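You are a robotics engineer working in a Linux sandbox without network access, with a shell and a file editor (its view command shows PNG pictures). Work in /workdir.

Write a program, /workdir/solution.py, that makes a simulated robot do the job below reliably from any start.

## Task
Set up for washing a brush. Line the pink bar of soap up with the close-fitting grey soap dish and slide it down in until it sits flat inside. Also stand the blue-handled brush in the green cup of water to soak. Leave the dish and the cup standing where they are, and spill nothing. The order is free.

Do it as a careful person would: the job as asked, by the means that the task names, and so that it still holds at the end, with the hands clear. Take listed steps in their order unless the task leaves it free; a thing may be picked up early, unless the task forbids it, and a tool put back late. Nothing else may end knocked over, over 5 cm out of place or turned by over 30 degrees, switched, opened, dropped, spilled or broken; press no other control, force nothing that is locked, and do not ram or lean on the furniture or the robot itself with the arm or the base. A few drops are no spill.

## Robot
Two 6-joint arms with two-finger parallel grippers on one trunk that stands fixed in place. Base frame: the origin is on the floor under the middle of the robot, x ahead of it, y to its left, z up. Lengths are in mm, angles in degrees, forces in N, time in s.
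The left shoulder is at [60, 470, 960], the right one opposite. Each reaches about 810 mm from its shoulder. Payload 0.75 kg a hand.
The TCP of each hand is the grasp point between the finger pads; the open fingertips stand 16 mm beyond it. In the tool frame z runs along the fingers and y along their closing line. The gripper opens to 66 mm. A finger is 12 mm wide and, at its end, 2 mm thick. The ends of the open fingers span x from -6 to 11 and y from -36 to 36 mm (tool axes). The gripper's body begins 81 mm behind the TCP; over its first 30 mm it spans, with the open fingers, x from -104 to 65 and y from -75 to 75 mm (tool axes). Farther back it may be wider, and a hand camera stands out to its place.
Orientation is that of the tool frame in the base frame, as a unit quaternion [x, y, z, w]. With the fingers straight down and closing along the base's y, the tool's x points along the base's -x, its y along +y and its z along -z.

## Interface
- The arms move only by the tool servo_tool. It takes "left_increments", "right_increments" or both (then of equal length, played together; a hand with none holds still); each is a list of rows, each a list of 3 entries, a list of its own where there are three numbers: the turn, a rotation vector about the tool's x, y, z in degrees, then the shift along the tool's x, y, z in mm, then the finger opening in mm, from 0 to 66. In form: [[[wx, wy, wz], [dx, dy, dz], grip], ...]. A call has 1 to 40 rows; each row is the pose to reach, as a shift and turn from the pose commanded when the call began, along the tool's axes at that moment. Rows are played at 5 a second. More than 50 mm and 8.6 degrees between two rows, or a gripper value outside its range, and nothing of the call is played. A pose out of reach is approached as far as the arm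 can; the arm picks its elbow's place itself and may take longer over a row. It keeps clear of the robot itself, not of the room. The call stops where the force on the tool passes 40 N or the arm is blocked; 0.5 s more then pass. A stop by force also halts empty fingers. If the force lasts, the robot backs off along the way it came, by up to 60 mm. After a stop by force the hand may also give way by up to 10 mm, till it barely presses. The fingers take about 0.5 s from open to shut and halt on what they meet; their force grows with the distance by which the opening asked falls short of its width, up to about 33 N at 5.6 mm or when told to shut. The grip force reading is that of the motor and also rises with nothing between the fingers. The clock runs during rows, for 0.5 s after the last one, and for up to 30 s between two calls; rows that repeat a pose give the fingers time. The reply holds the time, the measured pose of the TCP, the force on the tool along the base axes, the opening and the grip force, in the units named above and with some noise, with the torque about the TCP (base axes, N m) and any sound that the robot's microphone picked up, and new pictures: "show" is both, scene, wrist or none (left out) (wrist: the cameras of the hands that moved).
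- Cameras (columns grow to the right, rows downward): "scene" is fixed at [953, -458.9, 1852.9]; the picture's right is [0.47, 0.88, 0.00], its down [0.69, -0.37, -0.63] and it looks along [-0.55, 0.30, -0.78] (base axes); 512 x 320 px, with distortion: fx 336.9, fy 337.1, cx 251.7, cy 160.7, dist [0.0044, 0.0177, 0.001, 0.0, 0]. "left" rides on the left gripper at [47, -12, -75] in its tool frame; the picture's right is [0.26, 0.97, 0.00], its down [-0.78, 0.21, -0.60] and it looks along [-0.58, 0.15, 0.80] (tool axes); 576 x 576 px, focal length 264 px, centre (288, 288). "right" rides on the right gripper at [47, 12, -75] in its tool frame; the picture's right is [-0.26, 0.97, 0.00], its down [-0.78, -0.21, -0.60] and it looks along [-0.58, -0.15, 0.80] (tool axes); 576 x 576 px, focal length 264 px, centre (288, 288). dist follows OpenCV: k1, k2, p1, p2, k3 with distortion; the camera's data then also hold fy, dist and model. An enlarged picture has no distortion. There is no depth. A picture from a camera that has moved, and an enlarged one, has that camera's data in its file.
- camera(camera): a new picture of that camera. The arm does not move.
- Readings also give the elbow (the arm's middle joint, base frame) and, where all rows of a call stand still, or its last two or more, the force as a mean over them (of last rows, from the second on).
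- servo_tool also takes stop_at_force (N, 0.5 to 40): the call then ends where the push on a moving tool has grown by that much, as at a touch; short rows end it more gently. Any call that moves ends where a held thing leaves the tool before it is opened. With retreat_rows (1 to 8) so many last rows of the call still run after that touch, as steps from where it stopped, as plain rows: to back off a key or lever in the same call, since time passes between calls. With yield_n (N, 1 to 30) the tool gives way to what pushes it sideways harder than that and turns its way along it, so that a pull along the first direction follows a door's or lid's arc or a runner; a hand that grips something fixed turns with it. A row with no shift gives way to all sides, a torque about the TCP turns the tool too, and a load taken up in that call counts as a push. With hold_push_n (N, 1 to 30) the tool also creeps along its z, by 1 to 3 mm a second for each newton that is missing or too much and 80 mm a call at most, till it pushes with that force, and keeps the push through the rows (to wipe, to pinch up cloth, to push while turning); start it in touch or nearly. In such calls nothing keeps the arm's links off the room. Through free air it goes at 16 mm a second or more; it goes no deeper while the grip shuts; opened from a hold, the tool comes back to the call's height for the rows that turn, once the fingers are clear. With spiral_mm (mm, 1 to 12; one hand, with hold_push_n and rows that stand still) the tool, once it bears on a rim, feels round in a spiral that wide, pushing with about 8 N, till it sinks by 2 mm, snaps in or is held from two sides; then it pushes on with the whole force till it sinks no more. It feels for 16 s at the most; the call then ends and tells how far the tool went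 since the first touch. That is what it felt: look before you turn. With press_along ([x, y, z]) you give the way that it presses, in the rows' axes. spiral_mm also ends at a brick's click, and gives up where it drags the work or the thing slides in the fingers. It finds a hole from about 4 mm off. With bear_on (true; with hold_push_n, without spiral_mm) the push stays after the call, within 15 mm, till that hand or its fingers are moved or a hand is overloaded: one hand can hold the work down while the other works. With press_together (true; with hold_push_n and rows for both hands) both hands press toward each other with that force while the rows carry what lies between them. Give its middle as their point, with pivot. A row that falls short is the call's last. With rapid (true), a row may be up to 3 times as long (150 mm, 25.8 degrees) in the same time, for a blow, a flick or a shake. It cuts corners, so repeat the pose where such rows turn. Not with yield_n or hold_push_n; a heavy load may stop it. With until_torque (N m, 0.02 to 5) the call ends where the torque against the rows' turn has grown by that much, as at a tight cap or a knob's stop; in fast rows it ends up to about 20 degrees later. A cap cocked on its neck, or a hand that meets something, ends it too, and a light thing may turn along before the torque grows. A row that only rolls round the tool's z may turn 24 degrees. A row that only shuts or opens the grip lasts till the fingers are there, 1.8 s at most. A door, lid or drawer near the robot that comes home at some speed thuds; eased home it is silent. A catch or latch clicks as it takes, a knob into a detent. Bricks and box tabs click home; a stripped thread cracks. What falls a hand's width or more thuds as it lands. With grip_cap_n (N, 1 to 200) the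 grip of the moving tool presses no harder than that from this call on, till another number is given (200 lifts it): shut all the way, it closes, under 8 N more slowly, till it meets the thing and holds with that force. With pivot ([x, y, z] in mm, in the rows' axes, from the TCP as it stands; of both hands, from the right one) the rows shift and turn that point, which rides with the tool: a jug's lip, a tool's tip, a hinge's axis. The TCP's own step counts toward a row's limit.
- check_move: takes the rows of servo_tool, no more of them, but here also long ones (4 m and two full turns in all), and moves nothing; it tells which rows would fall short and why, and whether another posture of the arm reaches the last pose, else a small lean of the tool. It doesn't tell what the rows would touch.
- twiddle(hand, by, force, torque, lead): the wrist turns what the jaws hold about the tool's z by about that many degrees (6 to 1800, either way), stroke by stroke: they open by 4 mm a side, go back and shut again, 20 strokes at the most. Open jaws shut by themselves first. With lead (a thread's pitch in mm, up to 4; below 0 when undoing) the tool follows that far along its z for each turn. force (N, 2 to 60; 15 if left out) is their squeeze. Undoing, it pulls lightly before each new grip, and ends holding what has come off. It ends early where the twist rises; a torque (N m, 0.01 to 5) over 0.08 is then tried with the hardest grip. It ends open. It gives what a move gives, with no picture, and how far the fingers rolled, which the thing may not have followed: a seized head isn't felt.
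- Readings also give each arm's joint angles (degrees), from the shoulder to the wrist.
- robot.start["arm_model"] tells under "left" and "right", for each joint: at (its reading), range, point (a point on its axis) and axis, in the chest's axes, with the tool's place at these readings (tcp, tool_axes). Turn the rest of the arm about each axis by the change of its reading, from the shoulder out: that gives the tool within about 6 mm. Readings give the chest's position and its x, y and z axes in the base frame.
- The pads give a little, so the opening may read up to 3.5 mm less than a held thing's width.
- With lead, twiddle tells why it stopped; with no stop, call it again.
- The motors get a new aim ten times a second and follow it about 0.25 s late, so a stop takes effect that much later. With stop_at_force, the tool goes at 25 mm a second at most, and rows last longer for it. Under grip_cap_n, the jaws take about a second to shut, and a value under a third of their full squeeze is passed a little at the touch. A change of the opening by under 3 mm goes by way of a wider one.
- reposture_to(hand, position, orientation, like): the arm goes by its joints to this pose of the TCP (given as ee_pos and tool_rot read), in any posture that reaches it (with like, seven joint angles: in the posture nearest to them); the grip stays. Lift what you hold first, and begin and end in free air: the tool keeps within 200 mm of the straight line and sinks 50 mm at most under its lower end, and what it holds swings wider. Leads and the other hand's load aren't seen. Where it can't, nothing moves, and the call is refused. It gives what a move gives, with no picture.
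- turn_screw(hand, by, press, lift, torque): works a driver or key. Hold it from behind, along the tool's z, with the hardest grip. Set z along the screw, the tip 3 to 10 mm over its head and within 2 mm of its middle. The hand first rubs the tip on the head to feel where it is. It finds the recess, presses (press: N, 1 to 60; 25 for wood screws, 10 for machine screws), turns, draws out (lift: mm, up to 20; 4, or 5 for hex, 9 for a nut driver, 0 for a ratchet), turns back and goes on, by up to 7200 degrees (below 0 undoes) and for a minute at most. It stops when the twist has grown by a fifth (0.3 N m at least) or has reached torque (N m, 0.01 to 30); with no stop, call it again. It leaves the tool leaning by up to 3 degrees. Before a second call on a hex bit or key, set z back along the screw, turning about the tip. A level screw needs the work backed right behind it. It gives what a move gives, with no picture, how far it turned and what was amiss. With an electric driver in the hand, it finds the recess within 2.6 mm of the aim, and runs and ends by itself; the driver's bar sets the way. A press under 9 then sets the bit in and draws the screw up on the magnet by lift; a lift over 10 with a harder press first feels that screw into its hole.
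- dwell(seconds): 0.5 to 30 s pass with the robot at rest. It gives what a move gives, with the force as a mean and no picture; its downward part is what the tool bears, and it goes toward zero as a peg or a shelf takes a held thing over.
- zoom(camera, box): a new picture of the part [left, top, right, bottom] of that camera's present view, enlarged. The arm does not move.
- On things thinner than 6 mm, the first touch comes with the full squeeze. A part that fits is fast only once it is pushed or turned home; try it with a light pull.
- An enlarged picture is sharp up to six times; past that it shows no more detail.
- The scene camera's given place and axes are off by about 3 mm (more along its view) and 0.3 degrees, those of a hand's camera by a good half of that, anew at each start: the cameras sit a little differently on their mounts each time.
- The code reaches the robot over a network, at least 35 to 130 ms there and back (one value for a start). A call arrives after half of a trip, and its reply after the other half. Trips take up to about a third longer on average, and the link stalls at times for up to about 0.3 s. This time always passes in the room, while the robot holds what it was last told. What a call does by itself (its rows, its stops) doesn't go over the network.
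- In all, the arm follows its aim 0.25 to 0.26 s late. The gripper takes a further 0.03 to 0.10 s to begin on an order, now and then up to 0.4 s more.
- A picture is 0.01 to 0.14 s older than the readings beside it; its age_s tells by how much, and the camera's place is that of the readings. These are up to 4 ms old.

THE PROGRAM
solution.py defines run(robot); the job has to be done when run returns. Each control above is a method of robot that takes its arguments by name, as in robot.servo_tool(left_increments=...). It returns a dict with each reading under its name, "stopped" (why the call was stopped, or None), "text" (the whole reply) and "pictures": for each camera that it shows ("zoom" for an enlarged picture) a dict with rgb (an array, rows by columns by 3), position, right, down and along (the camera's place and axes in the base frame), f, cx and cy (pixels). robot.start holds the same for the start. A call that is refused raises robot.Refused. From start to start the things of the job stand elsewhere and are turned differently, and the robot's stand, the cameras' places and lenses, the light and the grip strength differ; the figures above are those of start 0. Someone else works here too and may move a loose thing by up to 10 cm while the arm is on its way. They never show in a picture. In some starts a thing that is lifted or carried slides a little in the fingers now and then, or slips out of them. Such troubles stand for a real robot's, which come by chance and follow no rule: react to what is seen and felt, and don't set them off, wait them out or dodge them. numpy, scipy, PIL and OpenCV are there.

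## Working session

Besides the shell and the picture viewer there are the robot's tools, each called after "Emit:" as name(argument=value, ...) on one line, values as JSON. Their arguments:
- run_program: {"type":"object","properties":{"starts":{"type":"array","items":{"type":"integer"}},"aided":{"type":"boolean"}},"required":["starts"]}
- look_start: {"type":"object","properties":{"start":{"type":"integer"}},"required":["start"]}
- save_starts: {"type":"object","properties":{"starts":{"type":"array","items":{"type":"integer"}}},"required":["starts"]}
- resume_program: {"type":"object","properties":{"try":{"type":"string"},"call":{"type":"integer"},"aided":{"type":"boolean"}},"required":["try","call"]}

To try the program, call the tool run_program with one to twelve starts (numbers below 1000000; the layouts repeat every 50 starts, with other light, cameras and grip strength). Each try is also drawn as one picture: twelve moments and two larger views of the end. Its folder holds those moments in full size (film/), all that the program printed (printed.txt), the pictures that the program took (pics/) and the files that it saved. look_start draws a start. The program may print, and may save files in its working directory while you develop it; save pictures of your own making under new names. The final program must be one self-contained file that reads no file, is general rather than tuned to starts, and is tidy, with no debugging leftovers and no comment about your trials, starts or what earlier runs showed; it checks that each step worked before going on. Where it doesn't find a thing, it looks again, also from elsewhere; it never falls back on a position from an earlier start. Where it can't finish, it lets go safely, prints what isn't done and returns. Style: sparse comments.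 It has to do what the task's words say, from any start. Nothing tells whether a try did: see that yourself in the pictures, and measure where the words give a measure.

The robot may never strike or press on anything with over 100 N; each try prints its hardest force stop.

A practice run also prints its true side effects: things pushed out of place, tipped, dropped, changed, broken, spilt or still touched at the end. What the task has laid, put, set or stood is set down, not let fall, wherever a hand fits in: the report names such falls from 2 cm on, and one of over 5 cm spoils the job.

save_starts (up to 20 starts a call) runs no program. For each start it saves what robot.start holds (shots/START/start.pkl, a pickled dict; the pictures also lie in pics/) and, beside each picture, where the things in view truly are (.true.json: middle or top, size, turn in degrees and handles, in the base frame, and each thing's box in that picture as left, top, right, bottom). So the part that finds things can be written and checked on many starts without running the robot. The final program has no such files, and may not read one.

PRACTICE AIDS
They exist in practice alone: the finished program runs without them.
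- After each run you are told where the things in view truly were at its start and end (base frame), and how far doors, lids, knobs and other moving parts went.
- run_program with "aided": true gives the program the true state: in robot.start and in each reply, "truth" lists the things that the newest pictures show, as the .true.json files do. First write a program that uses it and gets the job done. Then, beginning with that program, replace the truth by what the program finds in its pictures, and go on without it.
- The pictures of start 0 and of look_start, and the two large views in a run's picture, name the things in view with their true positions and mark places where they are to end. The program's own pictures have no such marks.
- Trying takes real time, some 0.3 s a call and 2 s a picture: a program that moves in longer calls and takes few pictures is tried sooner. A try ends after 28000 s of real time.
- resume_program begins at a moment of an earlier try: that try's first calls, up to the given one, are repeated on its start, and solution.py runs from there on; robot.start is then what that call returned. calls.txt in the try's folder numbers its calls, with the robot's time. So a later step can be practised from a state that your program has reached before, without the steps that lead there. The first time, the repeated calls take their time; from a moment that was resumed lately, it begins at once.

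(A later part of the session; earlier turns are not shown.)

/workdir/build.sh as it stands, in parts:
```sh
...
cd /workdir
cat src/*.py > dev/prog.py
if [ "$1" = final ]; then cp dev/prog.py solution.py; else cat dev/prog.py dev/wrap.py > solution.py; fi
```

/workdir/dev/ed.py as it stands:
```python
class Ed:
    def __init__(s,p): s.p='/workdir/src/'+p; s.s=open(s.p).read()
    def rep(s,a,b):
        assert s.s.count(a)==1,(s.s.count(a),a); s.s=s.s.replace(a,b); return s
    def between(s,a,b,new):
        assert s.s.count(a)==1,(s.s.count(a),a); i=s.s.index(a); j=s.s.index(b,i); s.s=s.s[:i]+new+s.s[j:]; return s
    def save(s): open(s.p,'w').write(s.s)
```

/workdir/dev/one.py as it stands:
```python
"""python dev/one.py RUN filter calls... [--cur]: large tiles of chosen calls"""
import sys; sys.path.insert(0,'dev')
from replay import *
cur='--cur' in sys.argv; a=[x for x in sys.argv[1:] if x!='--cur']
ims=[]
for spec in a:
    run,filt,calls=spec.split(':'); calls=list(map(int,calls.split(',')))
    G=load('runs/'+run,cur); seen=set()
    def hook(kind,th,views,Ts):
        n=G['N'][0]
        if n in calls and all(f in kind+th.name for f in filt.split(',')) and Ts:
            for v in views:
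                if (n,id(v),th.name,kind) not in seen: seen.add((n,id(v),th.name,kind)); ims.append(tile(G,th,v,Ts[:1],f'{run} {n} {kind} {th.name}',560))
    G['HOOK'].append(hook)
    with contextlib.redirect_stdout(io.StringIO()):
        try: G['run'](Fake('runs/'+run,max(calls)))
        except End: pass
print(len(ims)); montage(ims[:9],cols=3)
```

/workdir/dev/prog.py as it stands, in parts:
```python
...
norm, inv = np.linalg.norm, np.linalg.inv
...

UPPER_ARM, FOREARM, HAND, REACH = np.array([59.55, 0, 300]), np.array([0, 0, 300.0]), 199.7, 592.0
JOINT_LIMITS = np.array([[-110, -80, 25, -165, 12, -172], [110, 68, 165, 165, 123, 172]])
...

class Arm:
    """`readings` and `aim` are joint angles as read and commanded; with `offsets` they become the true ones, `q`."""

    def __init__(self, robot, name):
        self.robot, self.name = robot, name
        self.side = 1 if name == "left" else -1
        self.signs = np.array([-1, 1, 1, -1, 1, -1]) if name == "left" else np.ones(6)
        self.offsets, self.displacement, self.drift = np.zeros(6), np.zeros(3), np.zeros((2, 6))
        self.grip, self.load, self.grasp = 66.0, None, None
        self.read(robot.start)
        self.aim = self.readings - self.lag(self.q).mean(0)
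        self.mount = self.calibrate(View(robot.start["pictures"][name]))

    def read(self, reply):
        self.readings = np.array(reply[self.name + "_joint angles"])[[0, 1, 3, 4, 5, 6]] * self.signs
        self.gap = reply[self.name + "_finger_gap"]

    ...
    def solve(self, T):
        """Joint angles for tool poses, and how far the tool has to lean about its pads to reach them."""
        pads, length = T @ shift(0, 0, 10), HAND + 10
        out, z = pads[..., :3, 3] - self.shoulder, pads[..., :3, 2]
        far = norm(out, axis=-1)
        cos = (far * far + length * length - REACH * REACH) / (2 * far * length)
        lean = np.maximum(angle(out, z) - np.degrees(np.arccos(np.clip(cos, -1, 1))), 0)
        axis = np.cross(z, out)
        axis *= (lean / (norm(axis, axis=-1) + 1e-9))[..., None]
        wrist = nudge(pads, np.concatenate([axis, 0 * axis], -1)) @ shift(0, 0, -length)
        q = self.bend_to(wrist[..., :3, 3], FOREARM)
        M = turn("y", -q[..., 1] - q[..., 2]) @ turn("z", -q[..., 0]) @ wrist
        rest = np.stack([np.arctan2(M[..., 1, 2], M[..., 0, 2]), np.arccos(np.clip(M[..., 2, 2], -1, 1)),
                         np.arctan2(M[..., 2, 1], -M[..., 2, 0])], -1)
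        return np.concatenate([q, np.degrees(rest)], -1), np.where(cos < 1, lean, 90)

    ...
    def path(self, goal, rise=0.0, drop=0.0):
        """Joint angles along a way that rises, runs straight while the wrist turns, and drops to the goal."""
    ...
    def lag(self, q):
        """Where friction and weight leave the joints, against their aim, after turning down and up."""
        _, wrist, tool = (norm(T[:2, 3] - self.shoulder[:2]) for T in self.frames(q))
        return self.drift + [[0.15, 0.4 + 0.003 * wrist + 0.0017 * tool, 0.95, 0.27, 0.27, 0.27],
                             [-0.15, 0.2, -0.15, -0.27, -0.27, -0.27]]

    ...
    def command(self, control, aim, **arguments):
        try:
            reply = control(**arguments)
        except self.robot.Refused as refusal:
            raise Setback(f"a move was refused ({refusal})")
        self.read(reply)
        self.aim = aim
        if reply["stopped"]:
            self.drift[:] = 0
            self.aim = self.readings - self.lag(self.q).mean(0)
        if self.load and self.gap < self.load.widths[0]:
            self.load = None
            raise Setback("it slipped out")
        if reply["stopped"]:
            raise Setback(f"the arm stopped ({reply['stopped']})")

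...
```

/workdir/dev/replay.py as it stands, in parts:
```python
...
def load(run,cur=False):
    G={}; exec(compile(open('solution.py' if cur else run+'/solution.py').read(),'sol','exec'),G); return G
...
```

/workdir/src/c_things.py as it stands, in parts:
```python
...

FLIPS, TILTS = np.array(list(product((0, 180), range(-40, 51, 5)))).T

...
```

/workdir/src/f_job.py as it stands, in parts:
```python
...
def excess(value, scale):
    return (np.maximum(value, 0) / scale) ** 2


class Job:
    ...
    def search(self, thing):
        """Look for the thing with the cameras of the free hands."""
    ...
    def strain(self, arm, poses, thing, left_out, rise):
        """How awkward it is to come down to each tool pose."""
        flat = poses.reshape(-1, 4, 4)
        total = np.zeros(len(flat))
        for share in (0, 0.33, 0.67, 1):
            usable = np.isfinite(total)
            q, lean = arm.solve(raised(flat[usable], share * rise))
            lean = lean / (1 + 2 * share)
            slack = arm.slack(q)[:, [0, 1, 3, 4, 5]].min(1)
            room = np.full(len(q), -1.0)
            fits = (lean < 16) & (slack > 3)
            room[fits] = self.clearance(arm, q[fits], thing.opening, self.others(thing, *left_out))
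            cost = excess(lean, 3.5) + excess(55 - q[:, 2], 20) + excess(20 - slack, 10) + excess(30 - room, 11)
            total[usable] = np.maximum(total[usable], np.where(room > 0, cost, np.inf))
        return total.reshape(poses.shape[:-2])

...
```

Emit:
run_program(starts=[0,4,6,8,21,23,29,35,42,46,48,25])

```text
start 0: the program ran to its end; ended at 201 s after 158 calls; force stops 1, the hardest at 40 N; side effects: none; picture: runs/016_start0/film.png
truly, at the start (base frame, mm): brush soap middle [555.0, -266.0, 875.0], turned -43.0 degrees; soap dish top [416.0, -173.0, 870.0], turned 48.0 degrees; blue flat brush middle [566.0, 24.0, 866.0], turned -124.0 degrees; mixing cup middle [578.0, 333.0, 910.0], turned -23.0 degrees; blue flat brush bristles middle [507.0, -63.0, 864.0], turned to 0.4 degrees (shut 0.0, open 55.0); soap dish middle [416.0, -173.0, 872.0], turned 48.0 degrees
truly, at the end (base frame, mm): brush soap middle [418.0, -173.0, 884.0], turned -134.0 degrees; soap dish top [416.0, -173.0, 870.0], turned 48.0 degrees; blue flat brush middle [588.0, 301.0, 972.0], turned 108.0 degrees; mixing cup middle [578.0, 333.0, 910.0], turned -23.0 degrees; soap dish middle [416.0, -173.0, 872.0], turned 48.0 degrees
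truly, parts that move: blue flat brush bristles turns from 0 (shut) to 55 (open) degrees: 0.4 at the start, 0 to 0.4 on the way, 0.4 at the end; wide flat brush bristles turns from 0 (shut) to 55 (open) degrees: 0.6 at the start, 0.6 to 0.6 on the way, 0.6 at the end; mist bottle button slides from 0 (shut) to 6 (open) mm: -0 at the start, -0 to -0 on the way, -0 at the end
Setback with the brush: the brush is not where it was.
The right hand is not clear yet: the arm stopped (stopped in row 2 (right hand): the force on the tool passed 
Done: the soap lies in the dish and the brush stands in the cup.
cpu 27 calls 158

start 4: the program ran to its end; ended at 436 s after 328 calls; force stops 13, the hardest at 40 N; side effects: none; picture: runs/016_start4/film.png
truly, at the start (base frame, mm): brush soap middle [510.0, -252.0, 875.0], turned 71.0 degrees; soap dish top [553.0, -12.0, 870.0], turned 179.0 degrees; blue flat brush middle [554.0, 194.0, 866.0], turned 179.0 degrees; mixing cup middle [575.0, 309.0, 910.0], turned -141.0 degrees; blue flat brush bristles middle [449.0, 195.0, 864.0], turned to 0.4 degrees (shut 0.0, open 55.0); soap dish middle [553.0, -12.0, 872.0], turned 179.0 degrees
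truly, at the end (base frame, mm): brush soap middle [553.0, -11.0, 884.0], turned 2.0 degrees; soap dish top [553.0, -12.0, 870.0], turned 180.0 degrees; blue flat brush middle [581.0, 276.0, 973.0], turned 98.0 degrees; mixing cup middle [575.0, 309.0, 910.0], turned -141.0 degrees
truly, parts that move: blue flat brush bristles turns from 0 (shut) to 55 (open) degrees: 0.4 at the start, -1.8 to 0.4 on the way, 0.4 at the end; wide flat brush bristles turns from 0 (shut) to 55 (open) degrees: 0.6 at the start, 0.6 to 0.6 on the way, 0.6 at the end
n afresh with the soap: the arm stopped (stopped in row 2 (right hand): the force on the tool passed i
Coming in afresh with the soap: the arm stopped (stopped in row 5 (right hand): the force on the tool passed i
Setback with the soap: the arm stopped (stopped in row 5 (right hand): the force on the tool passed its limit 
The right hand is not clear yet: the arm stopped (stopped in row 6 (right hand): the force on the tool passed 
Done: the soap lies in the dish and the brush stands in the cup.
cpu 52 calls 328

start 6: the program ran to its end; ended at 109 s after 97 calls; force stops 0; side effects: none; picture: runs/016_start6/film.png
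truly, at the start (base frame, mm): brush soap middle [402.0, -241.0, 875.0], turned 137.0 degrees; soap dish top [542.0, -8.0, 870.0], turned -161.0 degrees; blue flat brush middle [391.0, 263.0, 866.0], turned -105.0 degrees; mixing cup middle [516.0, 301.0, 910.0], turned 5.0 degrees; blue flat brush bristles middle [363.0, 162.0, 864.0], turned to 0.4 degrees (shut 0.0, open 55.0); soap dish middle [542.0, -8.0, 872.0], turned -161.0 degrees
truly, at the end (base frame, mm): brush soap middle [542.0, -8.0, 884.0], turned -161.0 degrees; soap dish top [542.0, -8.0, 870.0], turned -161.0 degrees; blue flat brush middle [515.0, 268.0, 972.0], turned 88.0 degrees; mixing cup middle [516.0, 301.0, 910.0], turned 5.0 degrees
truly, parts that move: blue flat brush bristles turns from 0 (shut) to 55 (open) degrees: 0.4 at the start, -29.1 to 0.4 on the way, 0.2 at the end; wide flat brush bristles turns from 0 (shut) to 55 (open) degrees: 0.6 at the start, 0.6 to 0.6 on the way, 0.6 at the end
Done: the soap lies in the dish and the brush stands in the cup.
cpu 12 calls 97

start 8: the program ran to its end; ended at 135 s after 105 calls; force stops 0; side effects: none; picture: runs/016_start8/film.png
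truly, at the start (base frame, mm): brush soap middle [424.0, -196.0, 875.0], turned -45.0 degrees; soap dish top [544.0, 27.0, 870.0], turned -107.0 degrees; blue flat brush middle [443.0, 162.0, 866.0], turned 161.0 degrees; mixing cup middle [488.0, 265.0, 910.0], turned -96.0 degrees; blue flat brush bristles middle [343.0, 195.0, 864.0], turned to 0.4 degrees (shut 0.0, open 55.0); soap dish middle [544.0, 27.0, 872.0], turned -107.0 degrees
truly, at the end (base frame, mm): brush soap middle [541.0, 26.0, 884.0], turned 73.0 degrees; soap dish top [544.0, 27.0, 870.0], turned -107.0 degrees; blue flat brush middle [474.0, 235.0, 972.0], turned 66.0 degrees; mixing cup middle [488.0, 265.0, 910.0], turned -96.0 degrees
truly, parts that move: blue flat brush bristles turns from 0 (shut) to 55 (open) degrees: 0.4 at the start, -12.9 to 0.4 on the way, 0.3 at the end; wide flat brush bristles turns from 0 (shut) to 55 (open) degrees: 0.6 at the start, 0.6 to 0.6 on the way, 0.6 at the end
Done: the soap lies in the dish and the brush stands in the cup.
cpu 15 calls 105

start 21: the program ran to its end; ended at 154 s after 121 calls; force stops 0; side effects: none; picture: runs/016_start21/film.png
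truly, at the start (base frame, mm): brush soap middle [517.0, -227.0, 875.0], turned 74.0 degrees; soap dish top [537.0, -46.0, 870.0], turned 150.0 degrees; blue flat brush middle [471.0, 178.0, 866.0], turned -93.0 degrees; mixing cup middle [576.0, 109.0, 910.0], turned 43.0 degrees; blue flat brush bristles middle [465.0, 74.0, 864.0], turned to 0.4 degrees (shut 0.0, open 55.0); soap dish middle [537.0, -46.0, 872.0], turned 150.0 degrees
truly, at the end (base frame, mm): brush soap middle [535.0, -45.0, 884.0], turned -24.0 degrees; soap dish top [534.0, -49.0, 870.0], turned 152.0 degrees; blue flat brush middle [609.0, 105.0, 972.0], turned 174.0 degrees; mixing cup middle [576.0, 109.0, 910.0], turned 43.0 degrees
truly, parts that move: blue flat brush bristles turns from 0 (shut) to 55 (open) degrees: 0.4 at the start, 0 to 0.4 on the way, 0.4 at the end; wide flat brush bristles turns from 0 (shut) to 55 (open) degrees: 0.6 at the start, 0.6 to 0.6 on the way, 0.6 at the end
Setback with the soap: the soap is not where it was.
Done: the soap lies in the dish and the brush stands in the cup.
cpu 24 calls 121

start 23: the program ran to its end; ended at 193 s after 143 calls; force stops 0; side effects: none; picture: runs/016_start23/film.png
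truly, at the start (base frame, mm): brush soap middle [615.0, -394.0, 875.0], turned -46.0 degrees; soap dish top [504.0, 21.0, 870.0], turned -25.0 degrees; blue flat brush middle [484.0, 148.0, 866.0], turned 170.0 degrees; mixing cup middle [613.0, 383.0, 910.0], turned 146.0 degrees; blue flat brush bristles middle [381.0, 167.0, 864.0], turned to 0.4 degrees (shut 0.0, open 55.0); soap dish middle [504.0, 21.0, 872.0], turned -25.0 degrees
truly, at the end (base frame, mm): brush soap middle [506.0, 23.0, 884.0], turned -27.0 degrees; soap dish top [504.0, 22.0, 870.0], turned -25.0 degrees; blue flat brush middle [625.0, 352.0, 973.0], turned 109.0 degrees; mixing cup middle [613.0, 383.0, 910.0], turned 146.0 degrees
truly, parts that move: blue flat brush bristles turns from 0 (shut) to 55 (open) degrees: 0.4 at the start, 0 to 0.4 on the way, 0.3 at the end; wide flat brush bristles turns from 0 (shut) to 55 (open) degrees: 0.6 at the start, 0.6 to 0.6 on the way, 0.6 at the end; mist bottle button slides from 0 (shut) to 6 (open) mm: -0 at the start, -0 to -0 on the way, -0 at the end
Done: the soap lies in the dish and the brush stands in the cup.
cpu 26 calls 143

start 29: the program ran to its end; ended at 202 s after 158 calls; force stops 0; side effects: none; picture: runs/016_start29/film.png
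truly, at the start (base frame, mm): brush soap middle [416.0, -266.0, 875.0], turned 72.0 degrees; soap dish top [543.0, 95.0, 870.0], turned -50.0 degrees; blue flat brush middle [413.0, 4.0, 866.0], turned 70.0 degrees; mixing cup middle [501.0, 389.0, 910.0], turned -4.0 degrees; blue flat brush bristles middle [447.0, 103.0, 864.0], turned to 0.4 degrees (shut 0.0, open 55.0); soap dish middle [543.0, 95.0, 872.0], turned -50.0 degrees
truly, at the end (base frame, mm): brush soap middle [543.0, 94.0, 884.0], turned 129.0 degrees; soap dish top [543.0, 95.0, 870.0], turned -50.0 degrees; blue flat brush middle [511.0, 357.0, 973.0], turned 110.0 degrees; mixing cup middle [501.0, 389.0, 910.0], turned -4.0 degrees
truly, parts that move: blue flat brush bristles turns from 0 (shut) to 55 (open) degrees: 0.4 at the start, 0 to 0.4 on the way, 0.3 at the end; wide flat brush bristles turns from 0 (shut) to 55 (open) degrees: 0.6 at the start, 0.6 to 0.6 on the way, 0.6 at the end
Setback with the brush: it slipped out.
Done: the soap lies in the dish and the brush stands in the cup.
cpu 32 calls 158

start 35: the program ran to its end; ended at 259 s after 186 calls; force stops 2, the hardest at 40 N; side effects: none; picture: runs/016_start35/film.png
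truly, at the start (base frame, mm): brush soap middle [579.0, -139.0, 875.0], turned -10.0 degrees; soap dish top [515.0, -14.0, 870.0], turned -33.0 degrees; blue flat brush middle [437.0, 204.0, 866.0], turned 121.0 degrees; mixing cup middle [541.0, 430.0, 910.0], turned 153.0 degrees; blue flat brush bristles middle [382.0, 293.0, 864.0], turned to 0.4 degrees (shut 0.0, open 55.0); soap dish middle [515.0, -14.0, 872.0], turned -33.0 degrees
truly, at the end (base frame, mm): brush soap middle [515.0, -13.0, 884.0], turned 146.0 degrees; soap dish top [515.0, -14.0, 870.0], turned -33.0 degrees; blue flat brush middle [547.0, 397.0, 972.0], turned 99.0 degrees; mixing cup middle [541.0, 430.0, 910.0], turned 154.0 degrees
truly, parts that move: blue flat brush bristles turns from 0 (shut) to 55 (open) degrees: 0.4 at the start, -3.6 to 0.4 on the way, 0.4 at the end; wide flat brush bristles turns from 0 (shut) to 55 (open) degrees: 0.6 at the start, 0.6 to 0.6 on the way, 0.6 at the end; mist bottle button slides from 0 (shut) to 6 (open) mm: -0 at the start, -0 to -0 on the way, -0 at the end
Setback with the soap: the arm stopped (stopped in row 10 (left hand): the force on the tool passed its limit 
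The left hand is not clear yet: the arm stopped (stopped in row 3 (left hand): the force on the tool passed it
Done: the soap lies in the dish and the brush stands in the cup.
cpu 36 calls 186

start 42: the program ran to its end; ended at 174 s after 139 calls; force stops 0; side effects: none; picture: runs/016_start42/film.png
truly, at the start (base frame, mm): brush soap middle [499.0, -255.0, 875.0], turned 122.0 degrees; soap dish top [568.0, -65.0, 870.0], turned -56.0 degrees; blue flat brush middle [392.0, 109.0, 866.0], turned -100.0 degrees; mixing cup middle [581.0, 229.0, 910.0], turned -153.0 degrees; blue flat brush bristles middle [373.0, 6.0, 864.0], turned to 0.4 degrees (shut 0.0, open 55.0); soap dish middle [568.0, -65.0, 872.0], turned -56.0 degrees
truly, at the end (base frame, mm): brush soap middle [565.0, -65.0, 884.0], turned 125.0 degrees; soap dish top [568.0, -65.0, 870.0], turned -56.0 degrees; blue flat brush middle [591.0, 198.0, 972.0], turned 108.0 degrees; mixing cup middle [581.0, 229.0, 910.0], turned -153.0 degrees
truly, parts that move: blue flat brush bristles turns from 0 (shut) to 55 (open) degrees: 0.4 at the start, -11.8 to 0.5 on the way, 0.5 at the end; wide flat brush bristles turns from 0 (shut) to 55 (open) degrees: 0.6 at the start, 0.6 to 0.6 on the way, 0.6 at the end
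Done: the soap lies in the dish and the brush stands in the cup.
cpu 24 calls 139

start 46: the program ran to its end; ended at 133 s after 106 calls; force stops 0; side effects: none; picture: runs/016_start46/film.png
truly, at the start (base frame, mm): brush soap middle [572.0, -168.0, 875.0], turned -127.0 degrees; soap dish top [435.0, 48.0, 870.0], turned -153.0 degrees; blue flat brush middle [535.0, 318.0, 866.0], turned -142.0 degrees; mixing cup middle [521.0, 193.0, 910.0], turned -100.0 degrees; blue flat brush bristles middle [452.0, 253.0, 864.0], turned to 0.4 degrees (shut 0.0, open 55.0); soap dish middle [435.0, 48.0, 872.0], turned -153.0 degrees
truly, at the end (base frame, mm): brush soap middle [435.0, 47.0, 884.0], turned -155.0 degrees; soap dish top [435.0, 48.0, 870.0], turned -153.0 degrees; blue flat brush middle [520.0, 160.0, 973.0], turned 90.0 degrees; mixing cup middle [521.0, 193.0, 910.0], turned -100.0 degrees
truly, parts that move: blue flat brush bristles turns from 0 (shut) to 55 (open) degrees: 0.4 at the start, -1.2 to 0.4 on the way, 0.4 at the end; wide flat brush bristles turns from 0 (shut) to 55 (open) degrees: 0.6 at the start, 0.6 to 0.6 on the way, 0.6 at the end; mist bottle button slides from 0 (shut) to 6 (open) mm: -0 at the start, -0 to -0 on the way, -0 at the end
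Done: the soap lies in the dish and the brush stands in the cup.
cpu 15 calls 106

start 48: the program ran to its end; ended at 125 s after 102 calls; force stops 0; side effects: none; picture: runs/016_start48/film.png
truly, at the start (base frame, mm): brush soap middle [626.0, -204.0, 875.0], turned -59.0 degrees; soap dish top [600.0, -70.0, 870.0], turned 0.0 degrees; blue flat brush middle [586.0, 94.0, 866.0], turned 102.0 degrees; mixing cup middle [556.0, 247.0, 910.0], turned 107.0 degrees; blue flat brush bristles middle [564.0, 197.0, 864.0], turned to 0.4 degrees (shut 0.0, open 55.0); soap dish middle [600.0, -70.0, 872.0], turned 0.0 degrees
truly, at the end (base frame, mm): brush soap middle [600.0, -68.0, 884.0], turned 4.0 degrees; soap dish top [600.0, -71.0, 870.0], turned 1.0 degrees; blue flat brush middle [581.0, 269.0, 972.0], turned -139.0 degrees; mixing cup middle [556.0, 247.0, 910.0], turned 107.0 degrees
truly, parts that move: blue flat brush bristles turns from 0 (shut) to 55 (open) degrees: 0.4 at the start, -13.2 to 0.4 on the way, 0.2 at the end; wide flat brush bristles turns from 0 (shut) to 55 (open) degrees: 0.6 at the start, 0.6 to 0.6 on the way, 0.6 at the end; mist bottle button slides from 0 (shut) to 6 (open) mm: -0 at the start, -0 to -0 on the way, -0 at the end
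Done: the soap lies in the dish and the brush stands in the cup.
cpu 17 calls 102

start 25: the program ran to its end; ended at 170 s after 138 calls; force stops 0; side effects: none; picture: runs/016_start25/film.png
truly, at the start (base frame, mm): brush soap middle [304.0, -307.0, 875.0], turned -143.0 degrees; soap dish top [355.0, -84.0, 870.0], turned 145.0 degrees; blue flat brush middle [265.0, 227.0, 866.0], turned -128.0 degrees; mixing cup middle [398.0, 169.0, 910.0], turned 160.0 degrees; blue flat brush bristles middle [200.0, 144.0, 864.0], turned to 0.4 degrees (shut 0.0, open 55.0); soap dish middle [355.0, -84.0, 872.0], turned 145.0 degrees
truly, at the end (base frame, mm): brush soap middle [356.0, -83.0, 884.0], turned -36.0 degrees; soap dish top [355.0, -84.0, 870.0], turned 145.0 degrees; blue flat brush middle [381.0, 141.0, 972.0], turned 59.0 degrees; mixing cup middle [398.0, 169.0, 910.0], turned 160.0 degrees; wide flat brush middle [520.0, -548.0, 866.0], turned 83.0 degrees; wide flat brush bristles middle [533.0, -434.0, 866.0], turned to 0.6 degrees (shut 0.0, open 55.0); cobalt blue paint tube middle [610.0, -559.0, 871.0], turned -72.0 degrees
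truly, parts that move: blue flat brush bristles turns from 0 (shut) to 55 (open) degrees: 0.4 at the start, -0.1 to 0.4 on the way, 0.3 at the end; wide flat brush bristles turns from 0 (shut) to 55 (open) degrees: 0.6 at the start, 0.6 to 0.6 on the way, 0.6 at the end
Setback with the brush: it looks different from close by.
Setback with the brush: the brush is not where it was.
Done: the soap lies in the dish and the brush stands in the cup.
cpu 17 calls 138
```

```bash
cd /workdir && for s in 0 35; do echo "== $s"; grep -n -B7 -A3 STOPPED runs/016_start$s/dev.txt | cut -c1-210 | head -32; done
```

```text
== 0
116-   #97 fit brush v2 sup 0.99 vis 0.84 [456.4 100.2 881.3] yaw -100.1 pitch 0.5 roll 0.1 d [ 0.0  0.1 -0.0 -0.5  0.3 -0.7]
117-   #97 inhand [ -1.7  -0.5 -13.8] yaw 178.4 pitch -39.9 roll 0.7
118-   #98 t118.1 follow right miss [ 0.5 -0.0 -0.3  1.5  0.3 -1.0] lag [-0.25  0.48  0.41  0.25 -0.34 -0.19] q [ 48.9  56.7  41.9  27.0  48.9 -44.1] F 22 gap 13.2
119-   #99 t119.5 follow right miss [ 0.3  0.0 -0.2  1.6  0.3  0.5] lag [-0.34  0.68  0.32  0.30 -0.00 -0.22] q [ 48.9  56.9  41.1  26.6  49.7 -43.7] F 25 gap 13.2
120-   #100 grip right 44 gap 44.2 force 0.1
121-   #101 t124.8 follow right miss [ 0.1 -0.4  0.0 -1.0  1.7  7.2] lag [-0.06  3.38 -0.83 -0.31  0.77  0.46] q [ 49.2  53.5  34.5  23.4  56.8 -38.5] F 40 gap 44.2
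122-#101 RELEASED
123:   STOPPED 102 stopped in row 2 (right hand): the force on the tool passed its limit at 40 N (the readings are from after the stop); the commanded pose is now the measured one
124-The right hand is not clear yet: the arm stopped (stopped in row 2 (right hand): the force on the tool passed its limit at 40 N (the readings are from after the stop); the commanded pose is now the measured
125-   #104 t132.4 follow right miss [-0.2  0.2 -0.1  1.2  0.9 -4.8] lag [ 0.58  1.59  1.85  0.01 -1.01  0.15] q [  0.4 -19.7  91.6  -0.3 108.4   0.4] F 10 gap 44.2
126-   #105 t133.8 follow right miss [-0.2  0.2 -0.0  0.2  0.8 -1.8] lag [ 0.73  1.63  1.81 -0.41 -0.93  0.55] q [  0.3 -19.7  91.0  -0.2 109.0   0.3] F 8 gap 44.2
== 35
71-   #64 hand left located True off [-0.3 -0.1 -0.1  1.0  0.2 -1.6] [-3.0 -3.0  0.2] at [ 451.3 -134.8  915.3] 1.8s
72-   #65 fit soap v2 sup 0.94 vis 1.87 [ 454.8 -141.5  875.0] yaw 118.6 pitch -0.0 roll 0.0 d [ 0.0  0.0  0.4 -0.0  0.1  0.0]
73-   #66 t89.8 follow left miss [ 0.3  0.1  0.1  0.2  1.7 -1.1] lag [ 0.17  0.30  0.30 -0.15  0.42  0.23] q [-55.7  59.6  36.2  -5.1  43.5   7.9] F 33 gap 65.9
74-   #67 t91.2 follow left miss [ 0.3  0.2  0.2  0.3  1.6 -1.6] lag [0.21 0.28 0.79 0.02 0.46 0.13] q [-55.7  59.7  36.1  -5.1  43.5   7.8] F 27 gap 65.9
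75-   #68 hand left located False off [-0.3 -0.1 -0.1  1.0  0.2 -1.6] [-3.0 -3.0  0.2] at [ 451.2 -132.8  878.8] 1.4s
76-   #68 fit soap v1 sup 0.98 vis 0.81 [ 455.0 -139.9  875.5] yaw 119.8 pitch -1.0 roll -2.8 d [-2.8 -1.0  1.2  1.3 -0.9  0.5]
77-   #69 grip left 0 gap 52.9 force 32.3
78:   STOPPED 70 stopped in row 10 (left hand): the force on the tool passed its limit at 40 N (the readings are from after the stop); the commanded pose is now the measured one
79-Setback with the soap: the arm stopped (stopped in row 10 (left hand): the force on the tool passed its limit at 40 N (the readings are from after the stop); the commanded pose is now the measured one).
80-#70 REST [595.0 140.0 875.0] yaw 120.0 pitch -0.0 roll 0.0 cost 0.9 0.0s
81:   STOPPED 71 stopped in row 3 (left hand): the force on the tool passed its limit at 40 N (the readings are from after the stop); the commanded pose is now the measured one
82-The left hand is not clear yet: the arm stopped (stopped in row 3 (left hand): the force on the tool passed its limit at 40 N (the readings are from after the stop); the commanded pose is now the measured on
83-#71 REST [595.0 140.0 875.0] yaw 120.0 pitch -0.0 roll 0.0 cost 0.9 0.0s
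84-   #72 t101.7 follow left miss [  0.5   0.1   0.0  -0.3  -1.5 -14.5] lag [-0.44  1.34  1.57 -0.05 -1.20  0.60] q [-23.3  38.7  71.1 -39.4  43.2  59.5] F 21 gap 52.9
```

```bash
cd /workdir && grep -n -E "STOPPED|GRASP|PICKED|RELEASED|REST|Setback|afresh|clear" runs/016_start4/dev.txt | cut -c1-150 | head -40;  grep -n -m1 -B14 -A3 STOPPED runs/016_start4/dev.txt | cut -c1-210
```

```text
19:#17 GRASP soap right tilt -35 at [ 506.9 -248.3  875.0] yaw 71.7 pitch -0.0 roll 0.0 0.1s
32:#29 PICKED soap gap 53.2
52:   STOPPED 45 stopped in row 5 (right hand): the force on the tool passed its limit at 40 N (the readings are from after the stop); the commanded p
53:Coming in afresh with the soap: the arm stopped (stopped in row 5 (right hand): the force on the tool passed its limit at 40 N (the readings are fr
63:   STOPPED 52 stopped in row 5 (right hand): the force on the tool passed its limit at 40 N (the readings are from after the stop); the commanded p
64:Coming in afresh with the soap: the arm stopped (stopped in row 5 (right hand): the force on the tool passed its limit at 40 N (the readings are fr
72:   STOPPED 57 stopped in row 5 (right hand): the force on the tool passed its limit at 40 N (the readings are from after the stop); the commanded p
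73:Setback with the soap: the arm stopped (stopped in row 5 (right hand): the force on the tool passed its limit at 40 N (the readings are from after 
75:#58 REST [ 525.0 -140.0  875.0] yaw 0.0 pitch -0.0 roll 0.0 cost 0.3 0.1s
89:#69 RELEASED
98:#79 GRASP soap right tilt -35 at [ 523.8 -137.6  875.0] yaw 4.3 pitch -0.0 roll 0.0 0.0s
111:#92 PICKED soap gap 53.2
118:   STOPPED 97 stopped in row 4 (right hand): the force on the tool passed its limit at 40 N (the readings are from after the stop); the commanded 
119:Coming in afresh with the soap: the arm stopped (stopped in row 4 (right hand): the force on the tool passed its limit at 40 N (the readings are f
128:   STOPPED 103 stopped in row 5 (right hand): the force on the tool passed its limit at 40 N (the readings are from after the stop); the commanded
129:Coming in afresh with the soap: the arm stopped (stopped in row 5 (right hand): the force on the tool passed its limit at 40 N (the readings are f
138:   STOPPED 109 stopped in row 3 (right hand): the force on the tool passed its limit at 40 N (the readings are from after the stop); the commanded
139:Setback with the soap: the arm stopped (stopped in row 3 (right hand): the force on the tool passed its limit at 40 N (the readings are from after
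140:#109 REST [ 525.0 -140.0  875.0] yaw 0.0 pitch -0.0 roll 0.0 cost 0.3 0.1s
155:#121 RELEASED
164:#131 GRASP soap right tilt -35 at [ 525.4 -140.8  875.0] yaw 4.5 pitch -0.0 roll 0.0 0.0s
177:#144 PICKED soap gap 53.2
184:   STOPPED 149 stopped in row 5 (right hand): the force on the tool passed its limit at 40 N (the readings are from after the stop); the commanded
185:Coming in afresh with the soap: the arm stopped (stopped in row 5 (right hand): the force on the tool passed its limit at 40 N (the readings are f
195:   STOPPED 156 stopped in row 4 (right hand): the force on the tool passed its limit at 40 N (the readings are from after the stop); the commanded
196:Coming in afresh with the soap: the arm stopped (stopped in row 4 (right hand): the force on the tool passed its limit at 40 N (the readings are f
204:   STOPPED 161 stopped in row 5 (right hand): the force on the tool passed its limit at 40 N (the readings are from after the stop); the commanded
205:Setback with the soap: the arm stopped (stopped in row 5 (right hand): the force on the tool passed its limit at 40 N (the readings are from after
207:#162 REST [ 525.0 -140.0  875.0] yaw 0.0 pitch -0.0 roll 0.0 cost 0.3 0.1s
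221:#173 RELEASED
230:#183 GRASP soap right tilt -35 at [ 524.3 -138.6  875.0] yaw 4.3 pitch -0.0 roll 0.0 0.0s
244:#197 PICKED soap gap 53.2
262:   STOPPED 209 stopped in row 2 (right hand): the force on the tool passed its limit at 40 N (the readings are from after the stop); the commanded
263:Coming in afresh with the soap: the arm stopped (stopped in row 2 (right hand): the force on the tool passed its limit at 40 N (the readings are f
278:   STOPPED 219 stopped in row 5 (right hand): the force on the tool passed its limit at 40 N (the readings are from after the stop); the commanded
279:Coming in afresh with the soap: the arm stopped (stopped in row 5 (right hand): the force on the tool passed its limit at 40 N (the readings are f
280:   STOPPED 220 stopped in row 5 (right hand): the force on the tool passed its limit at 40 N (the readings are from after the stop); the commanded
281:Setback with the soap: the arm stopped (stopped in row 5 (right hand): the force on the tool passed its limit at 40 N (the readings are from after
282:   STOPPED 221 stopped in row 6 (right hand): the force on the tool passed its limit at 40 N (the readings are from after the stop); the commanded
283:The right hand is not clear yet: the arm stopped (stopped in row 6 (right hand): the force on the tool passed its limit at 40 N (the readings are 
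38-   #35 t41.3 follow right miss [-0.0  0.3 -0.0  1.5 -1.0 -2.3] lag [-0.22  0.62  0.45  0.38  0.02 -0.28] q [  50.6   54.9   35.4  -27.7   67.6 -123.2] F 4 gap 53.2
39-   #36 hand right located True off [ 0.7 -0.2  0.5 -2.7 -1.1  0.4] [-7.1  6.9 -1.7] at [535.4  -8.3 916.7] 2.3s
40-   #37 fit soap v1 sup 0.75 vis 0.76 [546.9  -8.2 915.4] yaw -0.6 pitch -1.8 roll 1.5 d [-0.0 -0.8  0.2 -0.7 -0.2  0.6]
41-   #37 inhand [-8.7 -0.0 -7.8] yaw 179.5 pitch 33.5 roll -0.7
42-   #37 fit dish v2 sup 0.99 vis 0.70 [549.5  -9.1 860.0] yaw -0.3 pitch -0.0 roll 0.0 d [ 0.0  0.0  1.0  0.2 -0.7  0.0]
43-   #38 t44.0 follow right miss [ 0.0  0.6 -0.0 -2.2  0.6 -4.3] lag [ 0.13  0.63  0.35  0.23 -0.01 -0.07] q [  50.4   55.9   36.2  -26.7   65.8 -123.7] F 5 gap 53.2
44-   #39 t45.6 follow right miss [-0.1  0.3  0.2 -0.6 -0.1 -3.3] lag [ 0.08  3.36  0.86  0.48 -0.11 -0.29] q [  50.3   55.9   36.1  -26.9   65.7 -124.0] F 11 gap 53.2
45-   #40 t47.1 follow right miss [-0.0 -0.2 -0.2  0.7 -0.7 -0.8] lag [ 0.08  3.31  0.93  0.16 -0.13 -0.04] q [  50.3   55.8   36.0  -27.4   65.7 -123.5] F 9 gap 53.2
46-   #41 hand right located True off [ 0.6 -0.2  0.4 -2.6 -1.1  0.4] [-6.7  6.6 -1.7] at [539.2 -10.8 905.0] 2.3s
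47-   #42 fit soap v1 sup 0.80 vis 0.76 [550.8 -10.7 903.8] yaw -0.5 pitch -0.9 roll 1.2 d [ 0.0  0.2 -0.6  0.1 -0.1  0.2]
48-   #42 inhand [-8.9  0.1 -7.6] yaw 178.8 pitch 33.7 roll -1.0
49-   #42 fit dish v2 sup 0.95 vis 0.86 [549.6  -8.9 860.0] yaw -0.3 pitch -0.0 roll 0.0 d [0.0 0.0 0.0 0.1 0.2 0.0]
50-   #43 t49.4 follow right miss [ 0.6 -0.2 -0.6  0.8  0.2  3.6] lag [-0.18  3.21  0.51  0.18  0.04  0.34] q [  50.3   55.7   35.4  -27.1   65.9 -123.7] F 12 gap 53.2
51-   #44 t51.1 follow right miss [-0.6  0.4  0.0 -1.3 -1.0 -3.8] lag [-0.08  0.77  0.51  0.08  0.23  0.01] q [  50.4   56.0   36.0  -27.2   66.0 -124.4] F 37 gap 53.2
52:   STOPPED 45 stopped in row 5 (right hand): the force on the tool passed its limit at 40 N (the readings are from after the stop); the commanded pose is now the measured one
53-Coming in afresh with the soap: the arm stopped (stopped in row 5 (right hand): the force on the tool passed its limit at 40 N (the readings are from after the stop); the commanded pose is now the measured o
54-   #46 t54.6 follow right miss [-1.1  1.1  0.1 -2.4 -1.8 -9.1] lag [ 0.00  3.96  0.40  0.11  0.52 -0.22] q [  50.4   55.3   35.7  -26.7   66.6 -125.1] F 10 gap 53.2
55-   #47 detect dish [(0.86, [549.0, -9.0], 179)]
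```

```bash
cd /workdir && cat > dev/u8.py <<'EOF'
import glob,pickle,numpy as np,sys
D=[];S=[]
for f in sorted(glob.glob('runs/0*/log.pkl')):
    if int(f[5:8])<int(sys.argv[1]): continue
    log=pickle.load(open(f,'rb'))
    for k,(n,a,r) in enumerate(log):
        if n=='servo_tool' and isinstance(r,dict):
            arm='left' if 'left_increments' in a else 'right'
            q=r[arm+'_joint angles']; F=np.linalg.norm(r[arm+'_wrist_force'])
            D.append((abs(q[3]),F,abs(q[1])))
            if r['stopped'] and 'force' in r['stopped']: S.append((f[5:-8],k,round(abs(q[3]))))
D=np.array(D)
for lo in list(range(28,60,3))+[60,70,85]:
    hi=lo+3 if lo<60 else lo+15
    m=(D[:,0]>=lo)&(D[:,0]<hi)
    if m.any(): print(lo,m.sum(),np.percentile(D[m,1],[50,90,100]).round())
print(S)
EOF
python dev/u8.py 9
```

```text
31 3 [37. 38. 38.]
34 260 [18. 34. 40.]
37 49 [23. 34. 39.]
40 54 [15. 33. 38.]
43 114 [18. 33. 37.]
46 142 [17. 31. 35.]
49 91 [16. 29. 33.]
52 118 [19. 30. 32.]
55 86 [12. 29. 31.]
58 110 [12. 28. 30.]
60 462 [10. 24. 30.]
70 352 [10. 20. 25.]
85 479 [ 8. 16. 22.]
[('016_start0', 102, 35), ('016_start35', 70, 35), ('016_start35', 71, 38), ('016_start4', 45, 35), ('016_start4', 52, 34), ('016_start4', 57, 36), ('016_start4', 97, 36), ('016_start4', 103, 36), ('016_start4', 109, 36), ('016_start4', 149, 36), ('016_start4', 156, 35), ('016_start4', 161, 37), ('016_start4', 209, 37), ('016_start4', 219, 36), ('016_start4', 220, 36), ('016_start4', 221, 36)]
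```

```bash
cd /workdir && python - <<'EOF'
import sys; sys.path.insert(0,'dev')
from ed import Ed
import glob
f=[p[4:] for p in glob.glob('src/*.py') if 'class Arm' in open(p).read()][0]
e=Ed(f)
e.rep("UPPER_ARM, FOREARM, HAND, REACH = np.array([59.55, 0, 300]), np.array([0, 0, 300.0]), 199.7, 592.0","UPPER_ARM, FOREARM, HAND = np.array([59.55, 0, 300]), np.array([0, 0, 300.0]), 199.7")
e.rep("        self.grip, self.load, self.grasp = 66.0, None, None\n","        self.grip, self.load, self.grasp = 66.0, None, None\n        self.reach = 580.0\n")
e.rep("REACH * REACH","self.reach ** 2")
e.rep('''            self.drift[:] = 0
            self.aim = self.readings - self.lag(self.q).mean(0)
        if self.load''','''            self.drift[:] = 0
            self.aim = self.readings - self.lag(self.q).mean(0)
            if self.q[2] < 56:  # the straighter the elbow, the more the joints' friction reads as a force
                self.reach = max(self.reach - 7, 560)
        if self.load''')
e.save()
e=Ed('f_job.py'); e.rep("excess(55 - q[:, 2], 20)","excess(60 - q[:, 2], 15)").save()
e=Ed('c_things.py'); e.rep("range(-40, 51, 5)","range(-45, 56, 5)").save()
EOF
./build.sh; python dev/t4.py 2>&1 | awk -F'|' '{n=split($2,a," "); m=split($3,b," "); print}' | python -c "
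import sys,re
for l in sys.stdin:
    parts=l.rstrip().split('|'); out=parts[0]
    for p in parts[1:]:
        m=re.search(r'pick +([\d.inf]+) lean +(\d+) home +([\d.inf]+) lean +(\d+)',p)
        if not m or float(m[1])>2.5 or float(m[3])>2.5: out+='|'+re.sub(r' +',' ',p)
    if '|' in out: print(out)"
```

```text
 0 | brush r F tilt 45 pick 2.9 lean 1 home inf lean 90 [ 31. 180. 10. -147.] 4.0s
 2 | brush l tilt -15 pick 3.9 lean 6 home 0.7 lean 0 [ 98. 106. 66. 49.] 0.1s
 4 | soap r F tilt -35 pick 0.0 lean 0 home 2.9 lean 4 [ 45. -32. 58. -117.] 0.0s | brush l tilt -5 pick 7.2 lean 0 home 0.0 lean 0 [88. 86. 70. 64.] 1.2s
 8 | brush l tilt -5 pick 6.9 lean 0 home 0.0 lean 0 [ 85. -73. 94. -61.] 2.9s
 9 | brush l tilt -20 pick 2.6 lean 4 home 3.6 lean 0 [ 78. -96. 83. -59.] 2.7s
11 | soap it cannot be reached | brush l tilt -15 pick 3.9 lean 6 home 0.7 lean 0 [ 89. -127. 44. -42.] 0.1s
21 | soap r F tilt -35 pick 0.0 lean 0 home 9.7 lean 10 [ 45. -37. 69. -90.] 3.8s 
22 | brush l tilt -15 pick 4.2 lean 6 home 0.7 lean 0 [ 94. 79. 100. 53.] 4.9s
23 | soap r F tilt -15 pick 0.0 lean 0 home inf lean 22 [ 45. -17. 59. -99.] 3.4s 
27 | brush l tilt -15 pick 3.2 lean 5 home 0.7 lean 0 [112. 102. 74. 45.] 0.1s
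29 | soap r tilt -15 pick 0.0 lean 0 home inf lean 50 [45. 23. 27. 88.] 7.0s 
33 | soap r F tilt -35 pick 0.0 lean 0 home 5.4 lean 7 [ 45. 35. 62. 105.] 6.3s 
35 | soap r F tilt -25 pick 0.7 lean 0 home inf lean 17 [ 45. -27. 65. -90.] 5.2s 
36 | soap r tilt -10 pick 0.0 lean 0 home inf lean 22 [ 45. 10. 57. 120.] 6.7s 
37 | soap r tilt 30 pick 0.7 lean 0 home 2.8 lean 4 [ 45. -30. 70. 77.] 0.0s 
42 | soap r tilt -5 pick 0.0 lean 0 home inf lean 22 [45. 6. 62. 92.] 8.2s 
48 | soap r F tilt -30 pick 18.1 lean 14 home 2.8 lean 4 [ 45. -23. 57. -130.] 1.3s | brush l F tilt 30 pick 2.6 lean 4 home 5.4 lean 0 [ 77. -101. 95. 124.] 0.7s
```

```bash
cd /workdir && for s in 0 21 25; do echo "== $s"; grep -n -B5 -E "Setback" runs/016_start$s/dev.txt | grep -v follow | cut -c1-190; done; grep -h "hand .* located" runs/016_start*/dev.txt | awk '{print $5}' | sort | uniq -c; for s in 0 4 6 8 21 23 29 35 42 46 48 25; do echo -n "$s:"; grep -h -m2 "hand .* located" runs/016_start$s/dev.txt | awk '{printf " %s", $5}'; echo -n "; "; done
```

```text
== 0
71-   #60 fit brush v2 sup 0.92 vis 1.05 [578.1  34.1 866.5] yaw -123.7 pitch -0.0 roll 0.0 d [ 0.0  0.0 -0.1  3.6  0.0  0.0]
73-   #62 hand right located True off [ 0.3 -0.0  0.3 -1.6 -2.3 -0.6] [-6.9 -0.4 -1.0] at [572.7  26.3 902.0] 1.6s
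74-   #63 fit brush v2 sup 0.00 vis 0.78 [578.1  34.1 866.5] yaw -123.7 pitch -0.0 roll 0.0 d [ 0.0  0.0 -0.0  0.0 -0.0  0.0]
75-   #63 fit brush v2 sup 0.00 vis 0.78 [578.1  34.1 866.5] yaw -123.7 pitch -0.0 roll 0.0 d [ 0.0  0.0 -0.0  0.0 -0.0  0.0]
76:Setback with the brush: the brush is not where it was.
== 21
27-   #25 hand right located True off [-1.0 -0.1  0.1  5.2 -0.1  5.9] [ 1.2 -5.8  0.3] at [ 513.1 -235.1  911.9] 1.8s
28-   #26 fit soap v2 sup 0.00 vis 1.50 [ 515.6 -225.3  875.0] yaw 73.6 pitch -0.0 roll 0.0 d [0.0 0.0 0.0 0.0 0.0 0.0]
29-   #26 fit soap v2 sup 0.00 vis 1.50 [ 515.6 -225.3  875.0] yaw 73.6 pitch -0.0 roll 0.0 d [0.0 0.0 0.0 0.0 0.0 0.0]
30:Setback with the soap: the soap is not where it was.
== 25
79-   #61 fit brush v1 sup 0.99 vis 0.87 [280.8 242.5 867.6] yaw -128.0 pitch -0.2 roll 0.0 d [ 0.0 -0.2 -0.2  5.0 -0.8  1.1]
82-   #64 hand left located False off [ 0.6  0.2  0.0 -3.5 -1.2 -1.0] [ 3.5  7.2 -0.1] at [279.8 241.4 902.8] 1.7s
83-   #64 fit brush v1 sup 0.99 vis 0.79 [281.3 242.3 868.1] yaw -128.1 pitch -0.3 roll 0.0 d [-0.0 -0.1 -0.1 -0.2  0.5  0.5]
84:Setback with the brush: it looks different from close by.
--
103-   #81 hand left located True off [ 0.5  0.2  0.0 -3.6 -1.3 -0.8] [ 3.4  6.9 -0.1] at [281.7 239.1 907.4] 1.6s
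104-   #82 fit brush v2 sup 0.65 vis 1.27 [283.3 244.7 869.5] yaw -127.9 pitch -0.4 roll 0.0 d [-0.0  0.0  0.0 -5.8 -0.2  0.0]
105-   #82 fit brush v2 sup 0.63 vis 1.24 [282.7 243.9 869.5] yaw -127.8 pitch -0.4 roll 0.0 d [-0.0 -0.0  0.1 -4.9 -0.1  0.0]
106:Setback with the brush: the brush is not where it was.
     67 False
    246 True
0: False True; 4: False True; 6: False True; 8: True False; 21: False False; 23: False True; 29: False True; 35: False True; 42: False True; 46: True False; 48: False False; 25: True False; 
```

```bash
cd /workdir && for s in 0 4 6 8 21 23 29 35 42 46 48 25; do echo -n "$s: "; grep -h -E "hand .* located|GRASP|PICKED|RELEASED" runs/016_start$s/dev.txt | awk '/located/{printf "%s", ($5=="True"?".":"x"); next} /GRASP/{printf " %s[", substr($3,1,1); next} /PICKED/{printf "|"; next} {printf "]"}'; echo; done; python dev/one.py 016_start25:fit,brush:64,82 016_start25:fit,cup:113,117 | tail -1
```

```text
0: x. s[...|....]. b[.. b[..x|...] b[...|.xx..].
4: x. s[...|.......] s[...|.....] s[...|.....] s[...|.......] s[...|....]. b[..x|.xxx..].
6: x. s[...|....]. b[.x.|xxxxx]x
8: .x s[...|....]. b[...|.xx..].
21: xx s[.. s[...|....]. b[..x|.xx..].
23: x. s[...|...] s[...|....]. b[..x|xxxxx]x
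29: x. s[...|...] s[...|....]. b[... b[...|xxxxx]x
35: x. s[...|...] s[..x.x] s[...|....]. b[...|.xx..].
42: x. s[...|...] s[.xx|....]. b[...|x....].
46: .x s[...|....]. b[...|.....].
48: xx s[...|....]. b[..x|.xxxx]x
25: .x s[...|....]. b[.xx b[x. b[.xxx|xx...].
3
```

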